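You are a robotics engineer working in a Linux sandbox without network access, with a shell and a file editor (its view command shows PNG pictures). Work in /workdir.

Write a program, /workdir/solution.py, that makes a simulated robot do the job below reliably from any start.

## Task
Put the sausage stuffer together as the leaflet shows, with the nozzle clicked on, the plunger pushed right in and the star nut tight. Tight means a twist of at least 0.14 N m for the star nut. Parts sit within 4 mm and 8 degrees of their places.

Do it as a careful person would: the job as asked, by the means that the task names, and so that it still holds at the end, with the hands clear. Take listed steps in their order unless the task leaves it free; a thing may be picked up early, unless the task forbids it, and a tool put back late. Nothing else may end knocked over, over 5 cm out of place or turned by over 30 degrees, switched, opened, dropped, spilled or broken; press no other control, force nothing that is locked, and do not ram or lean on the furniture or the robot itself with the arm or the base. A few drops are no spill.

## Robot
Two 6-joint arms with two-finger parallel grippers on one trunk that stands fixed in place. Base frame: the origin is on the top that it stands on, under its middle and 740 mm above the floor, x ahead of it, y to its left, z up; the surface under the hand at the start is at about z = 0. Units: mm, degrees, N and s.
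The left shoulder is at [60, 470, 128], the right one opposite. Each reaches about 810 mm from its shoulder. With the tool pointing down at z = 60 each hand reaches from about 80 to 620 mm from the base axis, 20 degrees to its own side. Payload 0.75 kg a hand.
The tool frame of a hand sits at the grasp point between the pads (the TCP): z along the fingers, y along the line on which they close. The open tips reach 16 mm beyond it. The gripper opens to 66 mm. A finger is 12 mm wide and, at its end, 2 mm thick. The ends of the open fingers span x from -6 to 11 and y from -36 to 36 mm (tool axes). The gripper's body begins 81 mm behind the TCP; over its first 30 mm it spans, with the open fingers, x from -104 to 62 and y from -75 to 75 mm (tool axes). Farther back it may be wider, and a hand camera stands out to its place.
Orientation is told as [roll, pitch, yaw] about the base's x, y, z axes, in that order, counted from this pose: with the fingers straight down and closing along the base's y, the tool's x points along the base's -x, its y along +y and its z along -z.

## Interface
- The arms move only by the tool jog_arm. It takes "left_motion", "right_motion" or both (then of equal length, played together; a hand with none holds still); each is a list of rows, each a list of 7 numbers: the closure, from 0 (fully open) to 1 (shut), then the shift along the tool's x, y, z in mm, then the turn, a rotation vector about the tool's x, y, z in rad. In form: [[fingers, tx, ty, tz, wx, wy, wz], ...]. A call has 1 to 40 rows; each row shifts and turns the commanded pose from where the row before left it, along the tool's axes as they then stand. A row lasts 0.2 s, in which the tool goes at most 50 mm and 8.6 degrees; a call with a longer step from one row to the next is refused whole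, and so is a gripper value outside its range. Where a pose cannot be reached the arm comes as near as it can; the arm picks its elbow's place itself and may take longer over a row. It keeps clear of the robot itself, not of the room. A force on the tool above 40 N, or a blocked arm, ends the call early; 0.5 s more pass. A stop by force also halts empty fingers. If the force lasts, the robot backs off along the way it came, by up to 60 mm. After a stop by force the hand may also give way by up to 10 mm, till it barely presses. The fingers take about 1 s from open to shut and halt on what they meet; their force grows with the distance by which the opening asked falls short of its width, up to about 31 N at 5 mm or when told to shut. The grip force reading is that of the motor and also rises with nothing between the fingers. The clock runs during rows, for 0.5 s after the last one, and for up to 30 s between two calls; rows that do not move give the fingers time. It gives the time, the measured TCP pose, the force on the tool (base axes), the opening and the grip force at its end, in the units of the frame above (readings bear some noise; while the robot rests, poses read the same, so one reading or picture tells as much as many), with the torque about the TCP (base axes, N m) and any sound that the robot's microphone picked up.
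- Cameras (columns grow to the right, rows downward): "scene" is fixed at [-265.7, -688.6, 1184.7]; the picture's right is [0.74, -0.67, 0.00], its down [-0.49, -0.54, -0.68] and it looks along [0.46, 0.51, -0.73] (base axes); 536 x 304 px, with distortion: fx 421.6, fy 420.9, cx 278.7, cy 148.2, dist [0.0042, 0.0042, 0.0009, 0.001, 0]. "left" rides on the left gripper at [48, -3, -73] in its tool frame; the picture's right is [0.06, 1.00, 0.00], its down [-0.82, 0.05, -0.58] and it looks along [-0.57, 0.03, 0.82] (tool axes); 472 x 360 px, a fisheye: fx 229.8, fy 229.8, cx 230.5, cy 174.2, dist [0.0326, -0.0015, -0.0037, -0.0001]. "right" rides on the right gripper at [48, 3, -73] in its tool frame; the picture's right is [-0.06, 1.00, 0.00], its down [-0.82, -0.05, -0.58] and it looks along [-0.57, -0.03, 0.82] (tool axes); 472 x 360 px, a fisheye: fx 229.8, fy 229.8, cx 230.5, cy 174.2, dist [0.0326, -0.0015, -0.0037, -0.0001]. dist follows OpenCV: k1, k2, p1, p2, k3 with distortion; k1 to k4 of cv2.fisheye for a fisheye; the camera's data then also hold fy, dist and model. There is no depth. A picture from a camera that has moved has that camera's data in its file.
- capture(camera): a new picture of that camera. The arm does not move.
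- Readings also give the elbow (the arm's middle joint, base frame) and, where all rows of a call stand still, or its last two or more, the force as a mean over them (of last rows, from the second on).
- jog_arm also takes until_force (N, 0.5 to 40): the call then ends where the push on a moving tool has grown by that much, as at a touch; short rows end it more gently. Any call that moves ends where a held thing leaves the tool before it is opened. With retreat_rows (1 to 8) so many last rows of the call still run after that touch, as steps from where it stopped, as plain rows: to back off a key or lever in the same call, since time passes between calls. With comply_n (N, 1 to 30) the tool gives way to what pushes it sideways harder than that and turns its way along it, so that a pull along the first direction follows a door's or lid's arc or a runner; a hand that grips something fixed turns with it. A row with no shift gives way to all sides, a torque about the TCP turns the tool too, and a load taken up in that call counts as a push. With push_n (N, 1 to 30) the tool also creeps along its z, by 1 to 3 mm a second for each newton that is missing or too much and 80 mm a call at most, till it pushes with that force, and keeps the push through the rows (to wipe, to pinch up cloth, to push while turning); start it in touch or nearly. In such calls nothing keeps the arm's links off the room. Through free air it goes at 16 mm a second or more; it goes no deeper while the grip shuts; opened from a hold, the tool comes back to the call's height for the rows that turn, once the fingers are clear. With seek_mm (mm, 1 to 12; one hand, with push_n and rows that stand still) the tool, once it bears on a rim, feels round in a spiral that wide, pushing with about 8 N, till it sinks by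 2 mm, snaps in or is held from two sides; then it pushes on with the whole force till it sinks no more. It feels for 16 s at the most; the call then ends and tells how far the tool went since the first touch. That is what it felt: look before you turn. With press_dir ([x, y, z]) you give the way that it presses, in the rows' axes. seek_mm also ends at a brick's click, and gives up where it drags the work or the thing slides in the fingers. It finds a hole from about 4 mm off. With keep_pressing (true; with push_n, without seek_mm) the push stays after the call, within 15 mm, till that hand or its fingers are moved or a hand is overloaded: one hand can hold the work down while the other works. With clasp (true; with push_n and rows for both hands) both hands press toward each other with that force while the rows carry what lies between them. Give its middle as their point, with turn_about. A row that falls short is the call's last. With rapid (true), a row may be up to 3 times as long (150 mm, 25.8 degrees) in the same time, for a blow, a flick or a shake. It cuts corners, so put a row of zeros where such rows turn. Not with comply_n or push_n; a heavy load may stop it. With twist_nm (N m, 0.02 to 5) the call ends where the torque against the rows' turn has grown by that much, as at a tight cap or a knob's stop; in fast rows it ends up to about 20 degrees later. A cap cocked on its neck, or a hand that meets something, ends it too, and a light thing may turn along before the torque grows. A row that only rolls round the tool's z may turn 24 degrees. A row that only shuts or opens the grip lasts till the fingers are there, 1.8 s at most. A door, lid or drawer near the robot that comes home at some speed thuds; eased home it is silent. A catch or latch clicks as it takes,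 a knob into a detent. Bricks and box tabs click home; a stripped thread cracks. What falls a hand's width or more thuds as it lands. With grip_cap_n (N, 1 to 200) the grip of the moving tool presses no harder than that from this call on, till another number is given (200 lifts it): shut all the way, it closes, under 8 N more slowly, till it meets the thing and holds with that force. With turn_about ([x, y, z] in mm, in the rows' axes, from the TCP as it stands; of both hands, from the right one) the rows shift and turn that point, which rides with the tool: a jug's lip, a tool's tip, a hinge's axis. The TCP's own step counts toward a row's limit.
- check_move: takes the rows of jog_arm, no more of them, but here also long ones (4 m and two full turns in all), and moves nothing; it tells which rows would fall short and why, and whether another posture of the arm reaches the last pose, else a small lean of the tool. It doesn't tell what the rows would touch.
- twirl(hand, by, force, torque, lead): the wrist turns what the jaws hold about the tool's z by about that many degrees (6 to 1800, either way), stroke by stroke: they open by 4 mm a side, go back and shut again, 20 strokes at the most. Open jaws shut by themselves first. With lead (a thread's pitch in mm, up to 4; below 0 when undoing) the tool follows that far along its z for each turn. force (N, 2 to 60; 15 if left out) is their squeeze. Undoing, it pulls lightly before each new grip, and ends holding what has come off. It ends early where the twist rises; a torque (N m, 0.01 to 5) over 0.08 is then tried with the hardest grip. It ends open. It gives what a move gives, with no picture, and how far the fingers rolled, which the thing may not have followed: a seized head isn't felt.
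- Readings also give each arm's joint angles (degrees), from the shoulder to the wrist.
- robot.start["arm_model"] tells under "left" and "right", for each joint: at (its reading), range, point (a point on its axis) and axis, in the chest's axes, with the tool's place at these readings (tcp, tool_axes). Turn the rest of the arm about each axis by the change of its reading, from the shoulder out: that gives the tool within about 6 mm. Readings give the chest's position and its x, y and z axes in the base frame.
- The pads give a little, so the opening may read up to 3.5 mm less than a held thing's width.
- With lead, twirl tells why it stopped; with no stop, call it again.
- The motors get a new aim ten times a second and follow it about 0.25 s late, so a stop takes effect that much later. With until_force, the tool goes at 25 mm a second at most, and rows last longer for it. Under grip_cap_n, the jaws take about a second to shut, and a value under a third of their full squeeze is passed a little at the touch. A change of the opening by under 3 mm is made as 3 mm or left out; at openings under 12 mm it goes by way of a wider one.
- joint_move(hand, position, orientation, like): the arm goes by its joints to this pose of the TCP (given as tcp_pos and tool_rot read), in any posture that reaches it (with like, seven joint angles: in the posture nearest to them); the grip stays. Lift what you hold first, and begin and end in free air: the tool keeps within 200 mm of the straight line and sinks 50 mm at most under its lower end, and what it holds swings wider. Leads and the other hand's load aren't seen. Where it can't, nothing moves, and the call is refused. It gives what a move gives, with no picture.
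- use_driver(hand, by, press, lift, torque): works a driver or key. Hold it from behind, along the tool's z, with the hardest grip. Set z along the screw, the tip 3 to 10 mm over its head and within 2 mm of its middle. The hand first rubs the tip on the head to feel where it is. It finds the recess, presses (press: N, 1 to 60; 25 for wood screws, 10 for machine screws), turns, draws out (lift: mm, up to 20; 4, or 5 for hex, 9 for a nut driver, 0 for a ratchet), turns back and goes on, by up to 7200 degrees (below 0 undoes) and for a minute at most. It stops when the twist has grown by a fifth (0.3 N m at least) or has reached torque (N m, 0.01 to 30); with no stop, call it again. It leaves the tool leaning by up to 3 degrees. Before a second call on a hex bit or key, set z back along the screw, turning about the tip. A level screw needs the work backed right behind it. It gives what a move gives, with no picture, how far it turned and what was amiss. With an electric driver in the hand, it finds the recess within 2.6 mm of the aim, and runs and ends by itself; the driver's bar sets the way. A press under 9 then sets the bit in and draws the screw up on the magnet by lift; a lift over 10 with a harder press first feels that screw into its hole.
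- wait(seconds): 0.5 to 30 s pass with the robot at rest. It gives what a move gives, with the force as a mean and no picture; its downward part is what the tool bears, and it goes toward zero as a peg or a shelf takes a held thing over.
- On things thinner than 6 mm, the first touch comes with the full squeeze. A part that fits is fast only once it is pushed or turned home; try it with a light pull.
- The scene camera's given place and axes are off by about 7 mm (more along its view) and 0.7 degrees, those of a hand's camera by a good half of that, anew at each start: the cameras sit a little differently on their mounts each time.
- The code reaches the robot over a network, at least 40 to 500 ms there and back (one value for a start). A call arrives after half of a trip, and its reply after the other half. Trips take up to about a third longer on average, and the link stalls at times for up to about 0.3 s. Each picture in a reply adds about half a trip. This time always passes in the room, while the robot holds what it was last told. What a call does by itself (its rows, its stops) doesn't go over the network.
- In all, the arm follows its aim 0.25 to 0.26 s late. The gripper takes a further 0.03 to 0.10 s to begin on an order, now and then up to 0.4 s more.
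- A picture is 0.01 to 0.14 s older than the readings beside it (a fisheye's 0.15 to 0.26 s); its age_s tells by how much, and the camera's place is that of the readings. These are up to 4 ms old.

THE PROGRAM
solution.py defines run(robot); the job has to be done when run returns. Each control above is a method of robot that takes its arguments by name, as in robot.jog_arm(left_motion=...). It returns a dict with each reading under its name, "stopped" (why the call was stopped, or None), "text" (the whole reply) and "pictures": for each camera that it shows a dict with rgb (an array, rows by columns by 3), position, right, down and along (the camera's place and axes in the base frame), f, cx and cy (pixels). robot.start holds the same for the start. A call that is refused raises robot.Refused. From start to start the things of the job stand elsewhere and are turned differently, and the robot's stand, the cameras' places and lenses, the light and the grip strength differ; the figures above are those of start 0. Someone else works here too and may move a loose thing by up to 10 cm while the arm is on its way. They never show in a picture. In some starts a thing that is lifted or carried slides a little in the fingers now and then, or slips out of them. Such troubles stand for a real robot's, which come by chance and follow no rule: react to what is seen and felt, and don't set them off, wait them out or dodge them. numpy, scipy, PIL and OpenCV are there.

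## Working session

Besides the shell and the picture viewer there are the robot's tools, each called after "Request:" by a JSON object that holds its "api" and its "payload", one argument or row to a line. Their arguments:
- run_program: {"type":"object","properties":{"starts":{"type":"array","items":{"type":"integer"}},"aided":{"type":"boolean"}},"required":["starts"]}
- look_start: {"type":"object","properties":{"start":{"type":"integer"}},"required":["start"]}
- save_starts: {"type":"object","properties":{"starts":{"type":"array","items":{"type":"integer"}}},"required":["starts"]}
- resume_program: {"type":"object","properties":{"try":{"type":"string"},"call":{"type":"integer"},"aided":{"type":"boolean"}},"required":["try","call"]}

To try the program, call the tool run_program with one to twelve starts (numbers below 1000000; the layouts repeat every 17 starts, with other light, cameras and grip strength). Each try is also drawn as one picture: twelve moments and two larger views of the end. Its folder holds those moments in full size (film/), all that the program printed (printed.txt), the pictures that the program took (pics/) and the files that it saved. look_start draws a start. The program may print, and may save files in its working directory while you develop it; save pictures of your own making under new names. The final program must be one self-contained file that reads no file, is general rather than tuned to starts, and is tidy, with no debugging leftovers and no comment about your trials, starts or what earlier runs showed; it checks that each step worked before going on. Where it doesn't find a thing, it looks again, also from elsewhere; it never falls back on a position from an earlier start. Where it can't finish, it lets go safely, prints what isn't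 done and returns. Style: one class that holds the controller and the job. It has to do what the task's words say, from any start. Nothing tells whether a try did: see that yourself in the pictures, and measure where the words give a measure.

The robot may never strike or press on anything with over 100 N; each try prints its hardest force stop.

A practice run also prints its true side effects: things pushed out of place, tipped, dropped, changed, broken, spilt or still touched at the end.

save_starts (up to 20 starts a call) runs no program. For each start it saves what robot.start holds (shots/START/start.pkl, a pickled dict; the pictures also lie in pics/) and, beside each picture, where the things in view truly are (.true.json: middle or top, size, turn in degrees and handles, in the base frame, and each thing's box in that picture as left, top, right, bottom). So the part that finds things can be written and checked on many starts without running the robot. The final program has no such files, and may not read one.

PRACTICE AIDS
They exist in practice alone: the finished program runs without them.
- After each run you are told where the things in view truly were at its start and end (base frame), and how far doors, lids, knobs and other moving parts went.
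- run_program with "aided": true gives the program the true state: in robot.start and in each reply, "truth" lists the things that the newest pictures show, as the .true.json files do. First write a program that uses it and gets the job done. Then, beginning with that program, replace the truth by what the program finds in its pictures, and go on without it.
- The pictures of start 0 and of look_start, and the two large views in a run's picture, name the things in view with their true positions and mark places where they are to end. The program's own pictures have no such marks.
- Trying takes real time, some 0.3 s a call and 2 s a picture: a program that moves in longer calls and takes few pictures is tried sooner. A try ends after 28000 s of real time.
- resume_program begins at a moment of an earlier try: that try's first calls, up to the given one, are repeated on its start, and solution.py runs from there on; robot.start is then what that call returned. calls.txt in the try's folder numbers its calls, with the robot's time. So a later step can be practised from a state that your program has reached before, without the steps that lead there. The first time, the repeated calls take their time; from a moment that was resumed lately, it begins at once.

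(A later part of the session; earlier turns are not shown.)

View /workdir/runs/075_start115/film.png

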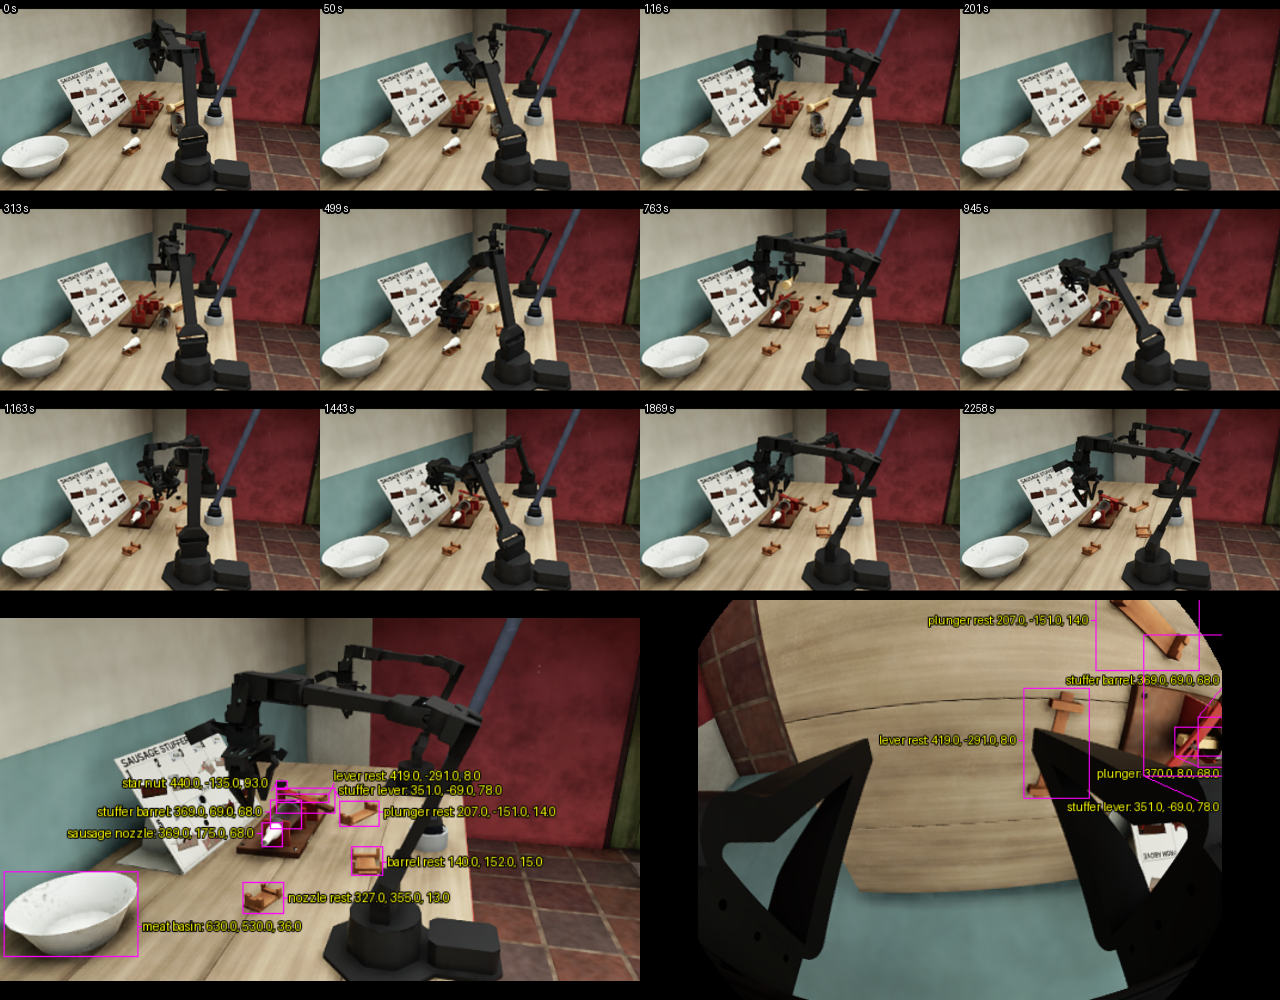

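```bash
cd /workdir; ls runs/075_start115; head -c 1500 runs/075_start115/calls.txt; cat runs/075_start115/printed.txt
```

```text
calls.txt
film
film.png
pics
printed.txt
solution.py
1 3.9 s jog_arm
2 8.0 s jog_arm
3 12.1 s jog_arm
4 13.4 s wait
5 13.7 s capture
6 17.4 s jog_arm
7 18.6 s wait
8 19.0 s capture
9 22.3 s jog_arm
10 23.6 s wait
11 23.9 s capture
12 28.7 s jog_arm
13 30.0 s wait
14 30.3 s capture
15 32.9 s jog_arm
16 34.2 s wait
17 34.5 s capture
18 38.6 s jog_arm
19 39.9 s wait
20 40.2 s capture
21 43.1 s jog_arm
22 44.4 s wait
23 44.7 s capture
24 49.0 s jog_arm
25 50.3 s wait
26 50.6 s capture
27 56.1 s jog_arm
28 60.6 s jog_arm
29 61.9 s wait
30 62.2 s capture
31 65.6 s jog_arm
32 66.9 s wait
33 67.2 s capture
34 73.5 s jog_arm
35 74.8 s wait
36 75.1 s capture
37 80.0 s jog_arm
38 81.3 s wait
39 81.6 s capture
40 85.8 s jog_arm
41 87.1 s wait
42 87.5 s capture
43 92.5 s jog_arm
44 93.8 s wait
45 94.2 s capture
46 101.1 s jog_arm
47 102.4 s wait
48 102.7 s capture
49 109.6 s jog_arm
50 110.9 s wait
51 111.2 s capture
52 114.6 s jog_arm
53 115.9 s wait
54 116.2 s capture
55 119.0 s jog_arm
56 121.1 s jog_arm
57 122.4 s wait
58 122.7 s capture
59 126.2 s jog_arm
60 127.5 s wait
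61 127.8 s capture
62 131.3 s jog_arm
63 132.6 s wait
64 132.9 s capture
65 148.8 s jog_arm
66 150.1 s wait
67 150.4 s capture
68 155.2 s jog_arm
69 157.9 s jog_arm
70 159.2 s wait
71 159.5 s capture
72 162.6 s jog_arm
73 164.5 s jog_arm
74 165.8 s wait
75 166.1 s capture
76 169.6 s jog_arm
77 170.9 s wait
78 171.2 s capture
79 173.9 s jog_arm
80 175.7 s jog_arm
81 178.0 s jog_arm
82 179.3 s wait
83 179.6 s capture
84 182.2 s jog_arm
85 184.2 s jog_arm
86 185.2 s jog_aSetback while seating the barrel: stopped in row 4 (left hand): the held thing left the tool; the commanded pose is now the measured one
Setback while seating the barrel: stopped in row 7 (left hand): the held thing left the tool; the commanded pose is now the measured one
Setback while seating the barrel: stopped in row 5 (left hand): the held thing left the tool; the commanded pose is now the measured one
Setback while putting the lever on: the lever has swung in the fingers
Setback while putting the lever on: the lever has moved
The stuffer is put together.
```

Request:
{"api": "run_program", "payload": {
  "starts": [117,118,119,120,121,122,123,124]
}}

```text
start 117: the program ran to its end; ended at 2301 s after 1239 calls; force stops 0; side effects: none; picture: runs/076_start117/film.png
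truly, at the start (base frame, mm): stuffer barrel middle [192.0, 80.0, 42.0], turned -22.0 degrees; plunger middle [120.0, -192.0, 33.0], turned -66.0 degrees; stuffer lever middle [467.0, -201.0, 6.0], turned 87.0 degrees; sausage nozzle middle [136.0, 237.0, 30.0], turned -80.0 degrees; star nut middle [440.0, 162.0, 11.0], turned 42.0 degrees; barrel rest middle [189.0, 83.0, 15.0], turned -112.0 degrees; leaflet middle [601.0, 15.0, 133.0], turned -90.0 degrees; nozzle rest middle [138.0, 232.0, 13.0], turned -60.0 degrees; plunger rest middle [116.0, -185.0, 14.0], turned -66.0 degrees; lever rest middle [380.0, -390.0, 8.0], turned 180.0 degrees
truly, at the end (base frame, mm): stuffer barrel middle [320.0, 19.0, 68.0], turned -1.0 degrees; plunger middle [320.0, -42.0, 68.0], turned -90.0 degrees; stuffer lever middle [302.0, -119.0, 78.0], turned 143.0 degrees; sausage nozzle middle [320.0, 125.0, 68.0], turned -17.0 degrees; star nut middle [390.0, -185.0, 93.0], turned 91.0 degrees; lever rest middle [380.0, -390.0, 8.0], turned 180.0 degrees; nozzle rest middle [138.0, 232.0, 13.0], turned -60.0 degrees; meat basin middle [580.0, 480.0, 36.0], turned -90.0 degrees; plunger rest middle [116.0, -185.0, 14.0], turned -66.0 degrees
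Setback while putting the lever on: stopped in row 7 (right hand): the held thing left the tool; the commanded pose is now the measured one
Setback while putting the lever on: the lever has fallen out of reach
Setback while putting the lever on: the lever does not lie the right way up
The stuffer is put together.

start 118: the program ran to its end; ended at 1253 s after 869 calls; force stops 0; side effects: none; picture: runs/076_start118/film.png
truly, at the start (base frame, mm): stuffer barrel middle [198.0, 203.0, 42.0], turned 23.0 degrees; plunger middle [241.0, -41.0, 33.0], turned -67.0 degrees; stuffer lever middle [462.0, -177.0, 15.0], turned 37.0 degrees; sausage nozzle middle [298.0, 368.0, 30.0], turned -146.0 degrees; star nut middle [444.0, 368.0, 11.0], turned 71.0 degrees; nozzle rest middle [295.0, 363.0, 13.0], turned -126.0 degrees; barrel rest middle [194.0, 203.0, 15.0], turned -67.0 degrees; lever rest middle [472.0, -216.0, 8.0], turned 171.0 degrees
truly, at the end (base frame, mm): stuffer barrel middle [419.0, 219.0, 68.0], turned 0.0 degrees; plunger middle [420.0, 158.0, 68.0], turned -90.0 degrees; stuffer lever middle [400.0, 80.0, 78.0], turned 143.0 degrees; sausage nozzle middle [419.0, 325.0, 68.0], turned -177.0 degrees; star nut middle [490.0, 15.0, 93.0], turned 148.0 degrees; nozzle rest middle [295.0, 363.0, 13.0], turned -126.0 degrees; barrel rest middle [195.0, 203.0, 15.0], turned -66.0 degrees; lever rest middle [472.0, -215.0, 8.0], turned 171.0 degrees
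The stuffer is put together.

start 119: the program ran to its end; ended at 1633 s after 1195 calls; force stops 0; side effects: none; picture: runs/076_start119/film.png
truly, at the start (base frame, mm): stuffer barrel middle [273.0, 259.0, 42.0], turned 10.0 degrees; plunger middle [308.0, -132.0, 33.0], turned -83.0 degrees; stuffer lever middle [570.0, -306.0, 8.0], turned -90.0 degrees; sausage nozzle middle [446.0, 379.0, 30.0], turned -141.0 degrees; star nut middle [448.0, 276.0, 11.0], turned 154.0 degrees; barrel rest middle [269.0, 260.0, 15.0], turned -80.0 degrees; plunger rest middle [307.0, -124.0, 14.0], turned -83.0 degrees; nozzle rest middle [444.0, 374.0, 13.0], turned -121.0 degrees; lever rest middle [561.0, -272.0, 8.0], turned 180.0 degrees; leaflet middle [703.0, 117.0, 133.0], turned -89.0 degrees
truly, at the end (base frame, mm): stuffer barrel middle [419.0, 119.0, 68.0], turned -1.0 degrees; plunger middle [419.0, 58.0, 68.0], turned -90.0 degrees; stuffer lever middle [400.0, -22.0, 78.0], turned 145.0 degrees; sausage nozzle middle [419.0, 225.0, 68.0], turned -7.0 degrees; star nut middle [490.0, -85.0, 93.0], turned 31.0 degrees; nozzle rest middle [444.0, 374.0, 13.0], turned -121.0 degrees; barrel rest middle [269.0, 260.0, 15.0], turned -80.0 degrees; lever rest middle [561.0, -272.0, 8.0], turned 180.0 degrees; plunger rest middle [302.0, -125.0, 14.0], turned -84.0 degrees
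The stuffer is put together.

start 120: the program ran to its end; ended at 1445 s after 911 calls; force stops 0; side effects: none; picture: runs/076_start120/film.png
truly, at the start (base frame, mm): stuffer barrel middle [238.0, 155.0, 42.0], turned 30.0 degrees; plunger middle [207.0, -64.0, 33.0], turned -109.0 degrees; stuffer lever middle [388.0, -239.0, 8.0], turned -69.0 degrees; sausage nozzle middle [289.0, 354.0, 30.0], turned -108.0 degrees; star nut middle [447.0, 273.0, 11.0], turned 78.0 degrees; plunger rest middle [210.0, -57.0, 14.0], turned -109.0 degrees; barrel rest middle [234.0, 155.0, 15.0], turned -60.0 degrees; nozzle rest middle [289.0, 348.0, 13.0], turned -88.0 degrees; lever rest middle [411.0, -235.0, 8.0], turned -169.0 degrees; leaflet middle [693.0, -14.0, 133.0], turned -89.0 degrees
truly, at the end (base frame, mm): stuffer barrel middle [419.0, 119.0, 68.0], turned -1.0 degrees; plunger middle [420.0, 58.0, 68.0], turned -90.0 degrees; stuffer lever middle [400.0, -20.0, 78.0], turned 144.0 degrees; sausage nozzle middle [419.0, 225.0, 68.0], turned -179.0 degrees; star nut middle [490.0, -85.0, 93.0], turned -20.0 degrees; nozzle rest middle [289.0, 348.0, 13.0], turned -88.0 degrees; lever rest middle [411.0, -235.0, 8.0], turned -169.0 degrees; barrel rest middle [234.0, 155.0, 15.0], turned -59.0 degrees
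The stuffer is put together.

start 121: the program ran to its end; ended at 2099 s after 1256 calls; force stops 0; side effects: none; picture: runs/076_start121/film.png
truly, at the start (base frame, mm): stuffer barrel middle [192.0, 253.0, 42.0], turned 30.0 degrees; plunger middle [279.0, -96.0, 33.0], turned -53.0 degrees; stuffer lever middle [455.0, -230.0, 8.0], turned -106.0 degrees; sausage nozzle middle [327.0, 401.0, 30.0], turned -75.0 degrees; star nut middle [550.0, 393.0, 11.0], turned -100.0 degrees; nozzle rest middle [330.0, 397.0, 13.0], turned -55.0 degrees; barrel rest middle [188.0, 253.0, 15.0], turned -60.0 degrees; leaflet middle [691.0, 198.0, 133.0], turned -92.0 degrees
truly, at the end (base frame, mm): stuffer barrel middle [419.0, 219.0, 68.0], turned -1.0 degrees; plunger middle [420.0, 158.0, 68.0], turned -90.0 degrees; stuffer lever middle [402.0, 80.0, 78.0], turned 143.0 degrees; sausage nozzle middle [419.0, 325.0, 68.0], turned -179.0 degrees; star nut middle [490.0, 15.0, 93.0], turned -90.0 degrees; nozzle rest middle [330.0, 397.0, 13.0], turned -55.0 degrees; barrel rest middle [188.0, 253.0, 15.0], turned -59.0 degrees; lever rest middle [499.0, -182.0, 8.0], turned -171.0 degrees; plunger rest middle [274.0, -91.0, 14.0], turned -53.0 degrees
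Setback while putting the lever on: stopped in row 8 (right hand): the held thing left the tool; the commanded pose is now the measured one
Setback while putting the lever on: the lever has moved
The stuffer is put together.

start 122: the program ran to its end; ended at 1523 s after 901 calls; force stops 0; side effects: none; picture: runs/076_start122/film.png
truly, at the start (base frame, mm): stuffer barrel middle [271.0, 120.0, 42.0], turned 2.0 degrees; plunger middle [296.0, -127.0, 33.0], turned -96.0 degrees; stuffer lever middle [434.0, -319.0, 6.0], turned 108.0 degrees; sausage nozzle middle [367.0, 385.0, 30.0], turned -99.0 degrees; star nut middle [489.0, 254.0, 11.0], turned -128.0 degrees; plunger rest middle [297.0, -119.0, 14.0], turned -96.0 degrees; barrel rest middle [267.0, 121.0, 15.0], turned -88.0 degrees; nozzle rest middle [368.0, 380.0, 13.0], turned -79.0 degrees; lever rest middle [546.0, -272.0, 8.0], turned 175.0 degrees; leaflet middle [681.0, 48.0, 133.0], turned -81.0 degrees
truly, at the end (base frame, mm): stuffer barrel middle [419.0, 119.0, 68.0], turned -1.0 degrees; plunger middle [419.0, 58.0, 68.0], turned -90.0 degrees; stuffer lever middle [400.0, -22.0, 78.0], turned 145.0 degrees; sausage nozzle middle [419.0, 225.0, 68.0], turned -12.0 degrees; star nut middle [490.0, -85.0, 93.0], turned 94.0 degrees; nozzle rest middle [368.0, 380.0, 13.0], turned -79.0 degrees; lever rest middle [546.0, -272.0, 8.0], turned 175.0 degrees; plunger rest middle [295.0, -119.0, 14.0], turned -97.0 degrees; barrel rest middle [267.0, 121.0, 15.0], turned -88.0 degrees
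The stuffer is put together.

start 123: the program ran to its end; ended at 1618 s after 1023 calls; force stops 0; side effects: none; picture: runs/076_start123/film.png
truly, at the start (base frame, mm): stuffer barrel middle [100.0, 159.0, 42.0], turned 22.0 degrees; plunger middle [123.0, -172.0, 33.0], turned -117.0 degrees; stuffer lever middle [393.0, -205.0, 6.0], turned -175.0 degrees; sausage nozzle middle [195.0, 370.0, 30.0], turned -108.0 degrees; star nut middle [376.0, 300.0, 11.0], turned 18.0 degrees; nozzle rest middle [195.0, 364.0, 13.0], turned -88.0 degrees; plunger rest middle [126.0, -165.0, 14.0], turned -117.0 degrees; leaflet middle [608.0, 157.0, 133.0], turned -90.0 degrees; barrel rest middle [96.0, 159.0, 15.0], turned -68.0 degrees; lever rest middle [380.0, -290.0, 8.0], turned 180.0 degrees
truly, at the end (base frame, mm): stuffer barrel middle [319.0, 119.0, 68.0], turned -179.0 degrees; plunger middle [320.0, 58.0, 68.0], turned -90.0 degrees; stuffer lever middle [302.0, -19.0, 78.0], turned 143.0 degrees; sausage nozzle middle [319.0, 225.0, 68.0], turned 179.0 degrees; star nut middle [390.0, -85.0, 93.0], turned 158.0 degrees; nozzle rest middle [187.0, 363.0, 13.0], turned -96.0 degrees; lever rest middle [380.0, -290.0, 8.0], turned 180.0 degrees; meat basin middle [580.0, 580.0, 36.0], turned -90.0 degrees; plunger rest middle [127.0, -165.0, 14.0], turned -118.0 degrees; barrel rest middle [96.0, 160.0, 15.0], turned -68.0 degrees; leaflet middle [608.0, 157.0, 133.0], turned -90.0 degrees
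Setback while seating the barrel: the barrel jams in the cradles
Setback while clicking the nozzle on: the nozzle is not between the fingers
Setback while clicking the nozzle on: the nozzle is not between the fingers
The stuffer is put together.

start 124: the program ran to its end; ended at 1437 s after 991 calls; force stops 0; side effects: none; picture: runs/076_start124/film.png
truly, at the start (base frame, mm): stuffer barrel middle [147.0, 215.0, 42.0], turned 33.0 degrees; plunger middle [250.0, -101.0, 33.0], turned -94.0 degrees; stuffer lever middle [415.0, -196.0, 8.0], turned 88.0 degrees; sausage nozzle middle [243.0, 424.0, 30.0], turned -145.0 degrees; star nut middle [377.0, 412.0, 11.0], turned -124.0 degrees; nozzle rest middle [239.0, 419.0, 13.0], turned -125.0 degrees; barrel rest middle [143.0, 215.0, 15.0], turned -57.0 degrees; leaflet middle [589.0, 257.0, 133.0], turned -82.0 degrees; lever rest middle [430.0, -240.0, 8.0], turned -180.0 degrees
truly, at the end (base frame, mm): stuffer barrel middle [370.0, 169.0, 68.0], turned -1.0 degrees; plunger middle [370.0, 108.0, 68.0], turned -90.0 degrees; stuffer lever middle [350.0, 28.0, 78.0], turned 144.0 degrees; sausage nozzle middle [370.0, 275.0, 68.0], turned -178.0 degrees; star nut middle [440.0, -35.0, 93.0], turned -82.0 degrees; nozzle rest middle [237.0, 420.0, 13.0], turned -130.0 degrees; lever rest middle [430.0, -240.0, 8.0], turned -180.0 degrees; barrel rest middle [143.0, 215.0, 15.0], turned -57.0 degrees; leaflet middle [589.0, 257.0, 133.0], turned -82.0 degrees; plunger rest middle [250.0, -94.0, 14.0], turned -94.0 degrees
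The stuffer is put together.
```

View /workdir/runs/076_start117/film.png

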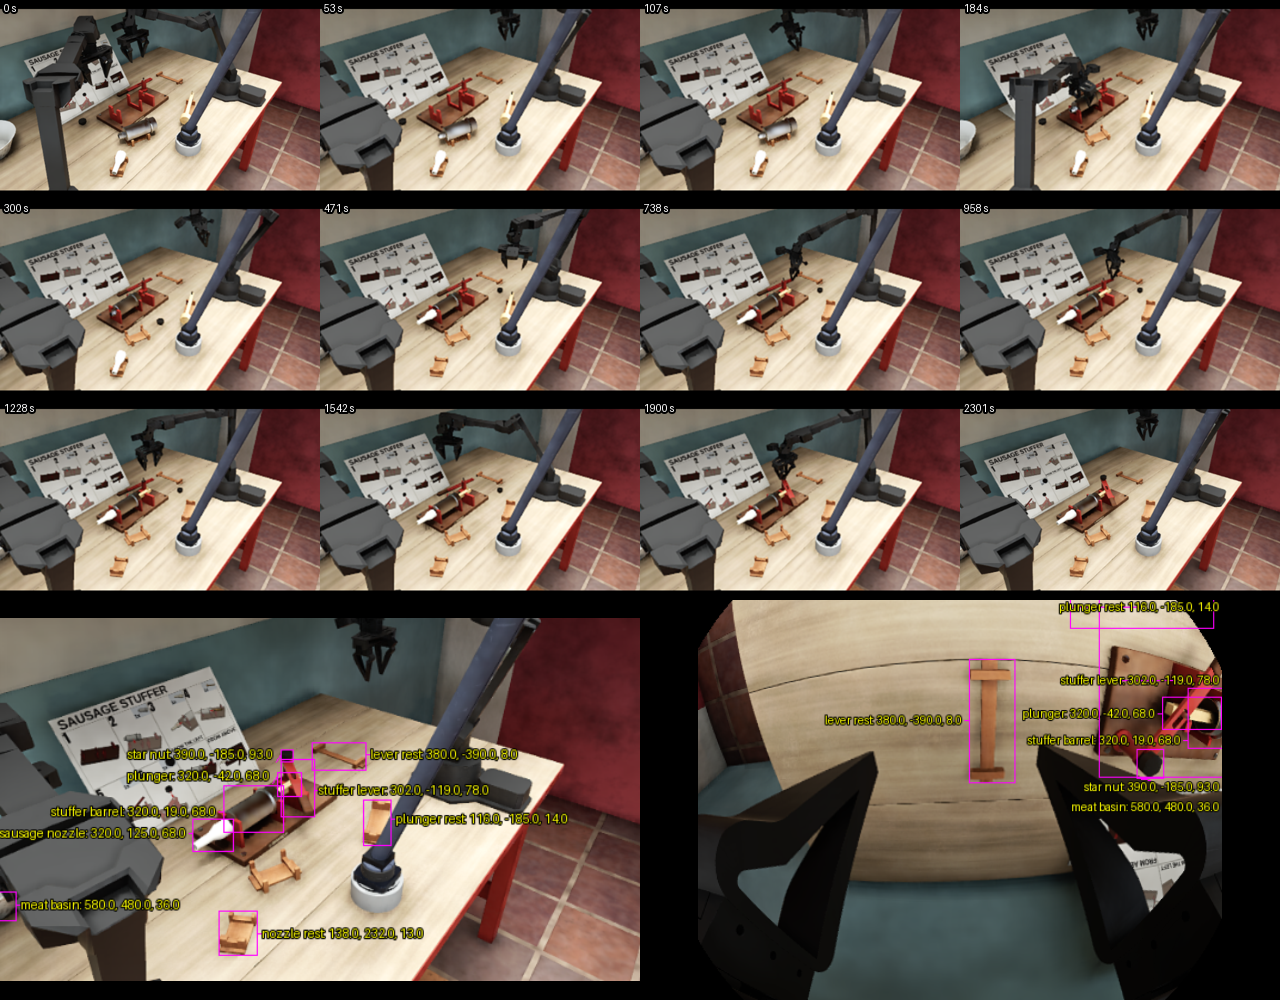

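```bash
cd /workdir; cmp solution.py runs/076_start117/solution.py && echo same; sed -n 1,420p solution.py
```

```text
same
"""Puts the sausage stuffer together: barrel, nozzle, plunger, lever and star nut.

The parts are found by fitting outline models to the hand cameras' pictures. The stuffer's base
serves as the calibration target for both arms. Units are mm, degrees, N and s; poses are 4 x 4
matrices in the robot's base frame unless told otherwise.
"""
import itertools
from types import SimpleNamespace as Record

import cv2
import numpy as np
from scipy.spatial import ConvexHull
from scipy.spatial.transform import Rotation

X, Y, Z = np.eye(3)


# ---------------------------------------------------------------- poses

def frame(rotation=np.eye(3), origin=(0, 0, 0)):
    pose = np.eye(4)
    pose[:3, :3], pose[:3, 3] = rotation, origin
    return pose


def shift(x=0.0, y=0.0, z=0.0):
    return frame(origin=(x, y, z))


def twist(step):
    """The pose given by a shift and a rotation vector (rad)."""
    return frame(cv2.Rodrigues(np.array(step[3:], float))[0], step[:3])


def untwist(pose):
    return np.r_[pose[:3, 3], Rotation.from_matrix(pose[:3, :3]).as_rotvec()]


def turn(axis, degrees):
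    return twist(np.r_[0, 0, 0, axis * np.radians(degrees)])


def inv(pose):
    return frame(pose[:3, :3].T, -pose[:3, :3].T @ pose[:3, 3])


def apply(pose, points):
    return np.asarray(points, float) @ pose[:3, :3].T + pose[:3, 3]


def adjoint(pose):
    """Carries a small twist from the pose's own axes into those of its parent."""
    rotation = pose[:3, :3]
    return np.block([[rotation, np.cross(pose[:3, 3], rotation.T).T], [0 * rotation, rotation]])


def unit(vectors):
    return vectors / (np.linalg.norm(vectors, axis=-1, keepdims=True) + 1e-12)


def angle(first, second):
    return np.degrees(np.arccos(np.clip(unit(first) @ unit(second), -1, 1)))


def heading(vector):
    return np.degrees(np.arctan2(vector[1], vector[0]))


def tilt_of(pose):
    return angle(pose[:3, 2], Z)


def spread(mm, degrees):
    """The covariance of a twist with these deviations (one number, or one for each axis)."""
    return np.diag(np.r_[np.ones(3) * mm, np.ones(3) * np.radians(degrees)] ** 2)


def between(first, second, share):
    return first @ twist(untwist(inv(first) @ second) * share)


# ---------------------------------------------------------------- shapes
# A shape has `edges` (samples: point, tangent and the normals of the two faces that meet there),
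# `rings` (slices of round surfaces: centre, axis, radius, and the normal's axial and radial part),
# `skin` (points on both), `hulls` (the planes of its convex pieces) and `corners` (their points).

SAMPLE_STEP = 2.5


def shape(edges=(), rings=(), corners=()):
    edges, rings = np.array(edges, float).reshape(-1, 4, 3), np.array(rings, float).reshape(-1, 9)
    centre, axis, radius = rings[::2, :3], rings[::2, 3:6], rings[::2, 6:7]
    across = unit(np.cross(axis, (1, 2, 3)))
    skin = [edges[::2, 0]] + [centre + radius * (x * across + y * np.cross(axis, across)) for x, y, _ in circle(1)]
    return Record(edges=edges, rings=rings, skin=np.concatenate(skin), corners=list(corners),
                  hulls=[np.unique(ConvexHull(c).equations.round(6), axis=0) for c in corners])


def edge(start, end, first, second):
    count = max(1, round(np.linalg.norm(end - start) / SAMPLE_STEP))
    return [(start + (end - start) * (k + 0.5) / count, unit(end - start), first, second) for k in range(count)]


def block(corners):
    """A convex solid with flat faces."""
    hull, edges = ConvexHull(corners), []
    for k, (face, neighbours) in enumerate(zip(hull.simplices, hull.neighbors)):
        for other in neighbours[neighbours > k]:
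            normals = hull.equations[[k, other], :3]
            if angle(*normals) > 12:
                edges += edge(*hull.points[np.intersect1d(face, hull.simplices[other])], *normals)
    return shape(edges, corners=[hull.points])


def box(xs, ys, zs):
    return block(list(itertools.product(xs, ys, zs)))


def circle(radius, count=16):
    around = (np.arange(count) + 0.5) * 2 * np.pi / count
    return radius * np.c_[np.cos(around), np.sin(around), 0 * around]


def rim(outline, normal):
    """The mouth of a hole in a face with this normal."""
    outline = np.array(outline, float)
    return shape([e for start, end in zip(outline, np.roll(outline, -1, 0)) for e in edge(start, end, normal, normal)])


def lathe(*profile):
    """A round solid about z, from its (height, radius) pairs in rising order."""
    profile = np.array(profile, float)
    runs = np.diff(profile, axis=0)
    normals = unit(np.c_[-runs[:, 1], runs[:, 0]])
    edges, rings, corners = [], [], []
    for (height, radius), first, second in zip(profile[1:], normals, normals[1:]):
        if angle(first, second) > 30:
            edges += [(radius * out + height * Z, np.cross(Z, out), first[0] * Z + first[1] * out, second[0] * Z + second[1] * out)
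                      for out in circle(1, max(12, int(2 * np.pi * radius / SAMPLE_STEP)))]
    for start, run, normal in zip(profile, runs, normals):
        if normal[1] > 0.3:
            count = max(1, round(run[0] / SAMPLE_STEP))
            rings += [(0, 0, height, *Z, radius, *normal) for height, radius in start + np.outer(np.arange(count) + 0.5, run / count)]
            corners.append(np.concatenate([circle(radius) + height * Z for height, radius in (start, start + run)]))
    return shape(edges, rings, corners)


def moved(body, pose):
    edges, rings = body.edges @ pose[:3, :3].T, body.rings.copy()
    edges[:, 0] += pose[:3, 3]
    rings[:, :3], rings[:, 3:6] = apply(pose, rings[:, :3]), rings[:, 3:6] @ pose[:3, :3].T
    return shape(edges, rings, [apply(pose, c) for c in body.corners])


def gap(body, points):
    """About how far each point lies outside the shape; below zero inside."""
    return np.min([(points @ h[:, :3].T + h[:, 3]).max(1) for h in body.hulls], axis=0)


def apart(firsts, seconds):
    """About how far apart two lists of (shape, pose) pairs are, up to 40 mm; below zero where they overlap."""
    least = 40.0
    for (body, pose), (other, place) in (*itertools.product(firsts, seconds), *itertools.product(seconds, firsts)):
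        points, corners = apply(inv(pose) @ place, other.skin), np.concatenate(body.corners)
        near = ((points > corners.min(0) - max(least, 0)) & (points < corners.max(0) + max(least, 0))).all(1)
        if near.any():
            least = min(least, gap(body, points[near]).min())
    return least


def joined(*bodies, fused=False):
    """Several shapes as one. Fused ones show no edge where they touch."""
    edges = [b.edges[np.all([gap(o, b.edges[:, 0]) > 0.05 for o in bodies if o is not b], axis=0)] if fused else b.edges
             for b in bodies]
    return shape(np.concatenate(edges), np.concatenate([b.rings for b in bodies]), [c for b in bodies for c in b.corners])


def outline(body, eye):
    """The samples of a shape that show as edges from this point: points and tangents."""
    points, tangents, first, second = body.edges.transpose(1, 0, 2)
    sight = unit(eye - points)
    facing = np.maximum((first * sight).sum(1), (second * sight).sum(1)) > 0.02
    found = [(points[facing], tangents[facing])]
    centre, axis, (radius, axial, radial) = body.rings[:, :3], body.rings[:, 3:6], body.rings[:, 6:].T[..., None]
    height = ((eye - centre) * axis).sum(1, keepdims=True)
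    across = eye - centre - height * axis
    cosine = (radius - height * axial / radial) / np.linalg.norm(across, axis=1, keepdims=True)
    grazed = abs(cosine[:, 0]) < 0.98
    for side in (1, -1):
        out = cosine * unit(across) + side * np.sqrt(np.maximum(1 - cosine ** 2, 0)) * np.cross(axis, unit(across))
        found.append(((centre + radius * out)[grazed], (radial * axis - axial * out)[grazed]))
    return [np.concatenate(column) for column in zip(*found)]


def hidden(body, eye, points, margin):
    """Which of the points the shape, grown by the margin, hides from the eye."""
    result = np.zeros(len(points), bool)
    for hull in body.hulls:
        slope = (points - eye) @ hull[:, :3].T
        crossing = -(hull[:, :3] @ eye + hull[:, 3] - margin) / np.where(slope == 0, 1e-9, slope)
        enters = np.where(slope < 0, crossing, 0).max(1)
        leaves = np.where(slope >= 0, crossing, np.inf).min(1)
        result |= (enters < leaves) & (enters < 1)
    return result


# ---------------------------------------------------------------- the things
# The base's x runs along the barrel toward the lever's post. Each long part has its x the same way
# as it lies on the base, but the lever, whose x runs from its hole to its handle.

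ALONG_X = turn(Y, 90)
BASE_HEIGHT = 2.5    # of the board's lower edge over the table
BOARD_TOP, POST_TOP = 17.2, 72.4
BORE_Y, BORE_Z = -16.85, 65.2
STUD = np.array([128.0, 53.1, 91.7])    # its tip
PIN = np.array([92.6, 0.0, 0.0])    # on the plunger
HOLE = np.array([-110.5, 0.0, -3.0])    # in the lever, at its lower face
HUB = np.array([0.0, 0.0, -11.0])    # the nut's lower end
SLIDING = spread((6, 0.5, 0.5), (1.5, 0.3, 0.3))    # how far off the plunger may be in its guide
TIPPING = spread((1.5, 3, 4), (0.8, 3, 2))    # and the lever, which may tip over the guide's edge till the nut draws it down
TIGHT, FIRM = 0.14, 0.3    # N m: the least twist for the nut, and the one aimed at


def cradle(xs, ys, slot, floor, top, bevel):
    """A plate that stands on the board, with a slot about the barrel's axis."""
    ears = [block([(x, y, z) for x in xs for y, z in ((end, floor), (end, top), (BORE_Y + side * slot, floor),
                                                      (BORE_Y + side * slot, top - bevel), (BORE_Y + side * (slot + bevel), top))])
            for side, end in zip((-1, 1), ys)]
    return joined(box(xs, ys, (BOARD_TOP, floor)), *ears, fused=True)


def finger(side):
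    """A finger's hull in tool axes when the grip is shut."""
    corners = [(-1.3, 0, 16), (9.1, 0, 16), (-1.3, 1.5, 16), (9.1, 1.5, 16), (-6.5, 0, 0), (12, 0, 0),
               (-25, 7, -53), (19.5, 5.8, -38), (17, 21.7, -25), (27, 6.6, -56), (27, 28, -56), (-25, 24, -56),
               (-25, 8, -81), (-25, 30, -81), (27, 8, -81), (27, 30, -81)]
    return block(np.array(corners) * (1, side, 1))


def fingertips(width):
    """The ends of both fingers, as they show in the hand's own camera."""
    corners = [(x, y, 16) for x in (-1.3, 9.1) for y in (0, 0.2)]
    corners += [(-14.8, 3.4, -25), (-14.8, 8.4, -25), (16.3, 4.6, -25), (16.3, 21.7, -25)]
    tips = joined(*[block((corners + Y * width / 2) * (1, side, 1)) for side in (1, -1)])
    tips.edges = tips.edges[tips.edges[:, 0, 2] > -23]
    return tips


FINGERS = {side: finger(side) for side in (1, -1)}
GRIPPER_BODY = box((-40, 62), (-75, 75), (-200, -81))
WRIST = joined(box((-104, 62), (-75, 75), (-111, -81)), box((-50, 50), (-50, 50), (-230, -111)), box((35, 62), (-17, 17), (-81, -60)))
TRUNK = lathe((0, 0), (0, 48), (70, 48), (70, 25), (500, 25), (500, 0))
SLOT = [(x, side * y, 0) for side in (1, -1) for x, y in ((-48.1, 4.9), (-17.2, 4.9), (-14.2, 1.8))[::side]]
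PIN_SHAPE = moved(lathe((7.5, 3.85), (22.6, 3.85), (25.8, 2), (25.8, 0)), shift(*PIN))
SHAPES = {
    "base": joined(
        box((-161, 161), (-81.5, 81.4), (0, BOARD_TOP)),
        cradle((-135.75, -128.05), (-50.7, 17), 12.7, 53.5, 85.4, 3.9),
        cradle((-18.8, -11), (-60.65, 26.95), 28.8, 37.2, 77, 3.8),
        cradle((43.2, 55), (-78.8, 11), 8.9, 56.1, POST_TOP, 2.9),
        moved(lathe((BOARD_TOP, 0), (BOARD_TOP, 17.3), (22.7, 17.3), (22.7, 11.7), (POST_TOP, 11.7), (POST_TOP, 3.7),
                    (STUD[2] - 0.5, 3.7), (STUD[2] - 0.5, 0)), shift(*STUD[:2]))),
    "leaflet": joined(block([(x, y, z) for x in (-215, 215) for y, z in ((0, 0), (40, 0), (165, 268), (193, 250))]),
                      box((-215, 215), (40, 193), (0, 1))),
    "barrel": moved(joined(
        lathe((-78, 0), (-78, 10), (-76.3, 11.65), (-63.5, 11.65), (-63.5, 15), (-61.3, 15), (-61.3, 12), (-51.4, 12), (-51.4, 25.9),
              (-49.4, 27.9), (47.3, 27.9), (50.2, 33), (53.4, 33), (53.4, 27.9), (78, 27.9), (78, 0)),
        rim(circle(8.8, 20) - 78 * Z, -Z), rim(circle(25, 60) + 78 * Z, Z)), ALONG_X),
    "nozzle": moved(lathe((-42.5, 0), (-42.5, 7.9), (-1.8, 9.4), (18.3, 16.95), (42.5, 16.95), (42.5, 0)), ALONG_X),
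    "plunger": joined(
        moved(lathe((-108, 0), (-108, 19.4), (-104.3, 23.5), (-82, 23.5), (-82, 0)), ALONG_X),
        box((-82, 108), (-7.75, 7.75), (-7.5, 7.5)),
        PIN_SHAPE),
    "lever": joined(
        block([(x, side * y, z) for x, y in ((-124.5, 8.2), (-120.7, 12), (60, 12)) for side in (1, -1) for z in (-3, 3)]),
        box((60, 124.4), (-10.9, 10.9), (-5, 4.1)),
        *[rim(np.array(points) + side * 3 * Z, side * Z) for side in (1, -1) for points in (circle(4.7, 12) + HOLE * X, SLOT)]),
    "nut": joined(
        block([apply(turn(Z, 60 * k + side * 3.2), (17.05, 0, z)) for k in range(6) for side in (1, -1) for z in (-2.2, 10.1)]),
        lathe((HUB[2], 0), (HUB[2], 8.5), (-2.2, 8.5)), rim(circle(4.15, 10) + HUB, -Z)),
}
# For each part: the heights at which it is looked for (lying on the table, on its rest), its width in
# the grip, how far the fingers open for it, where along it and facing which way it is taken, how far
# the fingertips reach below its middle, the lean that suits the hand, its symmetry, and the share of
# its edges that shows at least when it is held.
PARTS = {
    "barrel": Record(heights=(30, 41), width=55, gape=66, spots=(0,), facing=0, depth=10, lean=10,
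                     round=True, sides=1, shows=0.5),
    "nozzle": Record(heights=(16, 30), width=33, gape=56, spots=(23,), facing=0, depth=7, lean=20,
                     round=True, sides=1, shows=0.6),
    "plunger": Record(heights=(18, 30), width=15, gape=40, spots=(15, 0, 28), facing=180, depth=11, lean=20,
                      round=False, sides=1, shows=0.45),
    "lever": Record(heights=(6, 18), width=23, gape=40, spots=(5, 15, -5, 25, -15, 35, -25, 50), facing=180, depth=4.3, lean=5,
                    round=False, sides=1, shows=0.6),
    "nut": Record(heights=(11,), width=31, gape=50, spots=(0,), facing=0, depth=5, lean=15,
                  round=False, sides=6, shows=0.4),
}
# These may fall the wrong way up. To roll one back: the point where it is taken, its width there, how far
# the fingers open for it, which ways the hand may face from the axis that it rolls about, and the share of
# its edges that shows at least in close views.
TOPPLERS = {
    "plunger": Record(point=(-93, 0, 0), width=46, gape=57, facings=(0, 180), shows=0.42),
    "lever": Record(point=(40, 0, 0), width=6, gape=32, facings=(0, 180), shows=0.6),
    "nut": Record(point=(0, 0, 2.5), width=33, gape=52, facings=(90, -90), shows=0.42),
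}
FALLEN = 32.0    # the tilt from which they count as fallen
REST_HEIGHT = 32.0    # the parts' rests have no model; none is higher than this


def lever_seat(pin):
    """Where the lever lies on the base when the plunger's pin stands at this point."""
    return shift(*STUD[:2], POST_TOP) @ turn(Z, heading(pin - STUD)) @ shift(*-HOLE)


SEATS = {"barrel": shift(-75.9, BORE_Y, BORE_Z), "nozzle": shift(-180.5, BORE_Y, BORE_Z), "plunger": shift(-16, BORE_Y, BORE_Z - 0.7),
         "nut": shift(*STUD[:2], POST_TOP + 6) @ shift(*-HUB)}
SEATS["lever"] = lever_seat(apply(SEATS["plunger"], PIN))


# ---------------------------------------------------------------- pictures

CHANNEL_WEIGHTS = np.float32([1, 2, 2])    # of brightness, redness and blueness


def project(view, points):
    """The pixels of points given in the camera's axes."""
    k = view.lens["dist"]
    radius = np.hypot(points[..., 0], points[..., 1]) + 1e-9
    off_axis = np.arctan2(radius, points[..., 2])
    square = np.minimum(off_axis, 1.45) ** 2
    scale = off_axis * (1 + square * (k[0] + square * (k[1] + square * (k[2] + square * k[3])))) / radius
    return points[..., :2] * scale[..., None] * (view.lens["f"], view.lens["fy"]) + (view.lens["cx"], view.lens["cy"])


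def sample(image, pixels, outside=0):
    """Reads an image between its pixels; `pixels` is an array of rows by columns by 2."""
    return cv2.remap(image, pixels.astype(np.float32), None, cv2.INTER_LINEAR, borderValue=(outside,) * 4)


def make_view(picture):
    """A picture with its camera's pose as read. Tones are told by ratios (`colour`), edges by `light`."""
    rgb = cv2.GaussianBlur(picture["rgb"].astype(np.float32), (0, 0), 0.7) + 12
    colour, light = (np.dstack([image.mean(2), image[..., 0] - image[..., 1], image[..., 2] - image[..., 1]])
                     for image in (np.log(rgb), rgb ** 1.5))
    axes = Rotation.from_matrix(np.array([picture["right"], picture["down"], picture["along"]]).T).as_matrix()
    rows, columns = np.indices(rgb.shape[:2])
    free = np.hypot(columns - picture["cx"], rows - picture["cy"]) < 1.13 * picture["f"]    # the lens's circle
    foot = 42 if np.percentile(picture["rgb"][-6:], 90) < 45 else 3    # the gripper's body may show at the lower edge
    free[:3] = free[-foot:] = free[:, :3] = free[:, -3:] = False
    return Record(lens=picture, colour=colour, light=light * CHANNEL_WEIGHTS, blocked=np.uint8(~free),
                  read=frame(axes, picture["position"]), edge_maps=None, tones=None)


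def cover(view, body, pose, border=0):
    """Where a shape covers the picture, with a border of so many pixels."""
    covered, into = np.zeros_like(view.blocked), inv(view.pose) @ pose
    for corners in body.corners:
        facets = apply(into, corners[ConvexHull(corners).simplices])
        shares = np.linspace(0, 1, 8, endpoint=False)[:, None]
        outlines = facets[:, :, None] + shares * (np.roll(facets, -1, 1) - facets)[:, :, None]
        for points in outlines.reshape(len(facets), -1, 3):
            if points[:, 2].max() > 0:
                points[:, 2] = np.maximum(points[:, 2], 0)
                cv2.fillPoly(covered, [np.round(project(view, points)).astype(np.int32)], 1)
    return cv2.dilate(covered, cv2.getStructuringElement(cv2.MORPH_ELLIPSE, (2 * border + 1,) * 2))


def seen_edges(view, body, pose, hiders):
    """The edge samples that the view should show: points, pixels, normals and weights."""
    into = inv(view.pose) @ pose
    eye = inv(into)[:3, 3]
    points, tangents = outline(body, eye)
    pixels = project(view, apply(into, points))
    keep = sample(view.blocked, pixels[None], 1)[0] == 0
    keep[keep] = ~hidden(body, eye, points[keep], -0.35)
    for other, place in hiders:
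        relative = inv(place) @ pose
        keep[keep] = ~hidden(other, apply(relative, eye), apply(relative, points[keep]), 0.7)
    points, pixels = points[keep], pixels[keep]
    along = (project(view, apply(into, points + 0.1 * tangents[keep])) - pixels) * 10 * SAMPLE_STEP
    return Record(points=points, pixels=pixels, normals=unit(along[:, ::-1] * (1, -1)), into=into,
                  weights=np.minimum(np.linalg.norm(along, axis=1) / 4, 1.5))


def strength(step):
    """How surely a step of this contrast is an edge, from 0 to 1."""
    return step ** 2 / (step ** 2 + 0.1 ** 2)


def nearest_edges(view, seen, reach):
    """For each expected edge sample, how many pixels to its side the picture has an edge, and how surely."""
    offsets = np.arange(-int(2.5 * reach) - 2, int(2.5 * reach) + 2.1, 0.5)
    lines = seen.pixels[:, None] + offsets[:, None] * seen.normals[:, None]
    aside = seen.normals[:, None, ::-1] * (1, -1)
    profiles = sum(sample(view.light, lines + k * aside) for k in (-1, 0, 1))
    steps = np.linalg.norm(profiles[:, 4:] - profiles[:, :-4], axis=2)
    before, middle, after = steps[:, :-2], steps[:, 1:-1], steps[:, 2:]
    peaks = (middle >= before) & (middle > after) & (sample(view.blocked, lines, 1)[:, 3:-3] == 0)
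    places = offsets[3:-3] + 0.25 * np.clip((before - after) / np.minimum(before + after - 2 * middle, -1e-6), -1, 1)
    scores = peaks * strength(1.3 * middle / (profiles[:, 5:-1, 0] + profiles[:, 1:-5, 0] + 1)) * np.exp(-0.5 * (places / reach) ** 2)
    best = np.arange(len(scores)), scores.argmax(1)
    return places[best], scores[best] * seen.weights


def edge_terms(view, body, pose, hiders, reach):
    """Matches a shape's edges to the picture, looking about `reach` pixels to their sides.

    Gives the normal equations for a twist of the pose, the weight of the edges that were found and
    that of all edges in view.
    """
    seen = seen_edges(view, body, pose, hiders)
    if len(seen.points) < 8:
        return np.zeros((6, 6)), np.zeros(6), 0.0, 0.0
    places, weights = nearest_edges(view, seen, reach)
    slopes = np.stack([((project(view, apply(seen.into, seen.points + 0.05 * axis)) - seen.pixels) * seen.normals).sum(1) / 0.05
                       for axis in (X, Y, Z)], axis=1)
    slopes = np.c_[slopes, np.cross(seen.points, slopes)]
    weighted = slopes.T * weights / (1.5 * reach) ** 2
    return weighted @ slopes, weighted @ places, weights.sum(), seen.weights.sum()
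```

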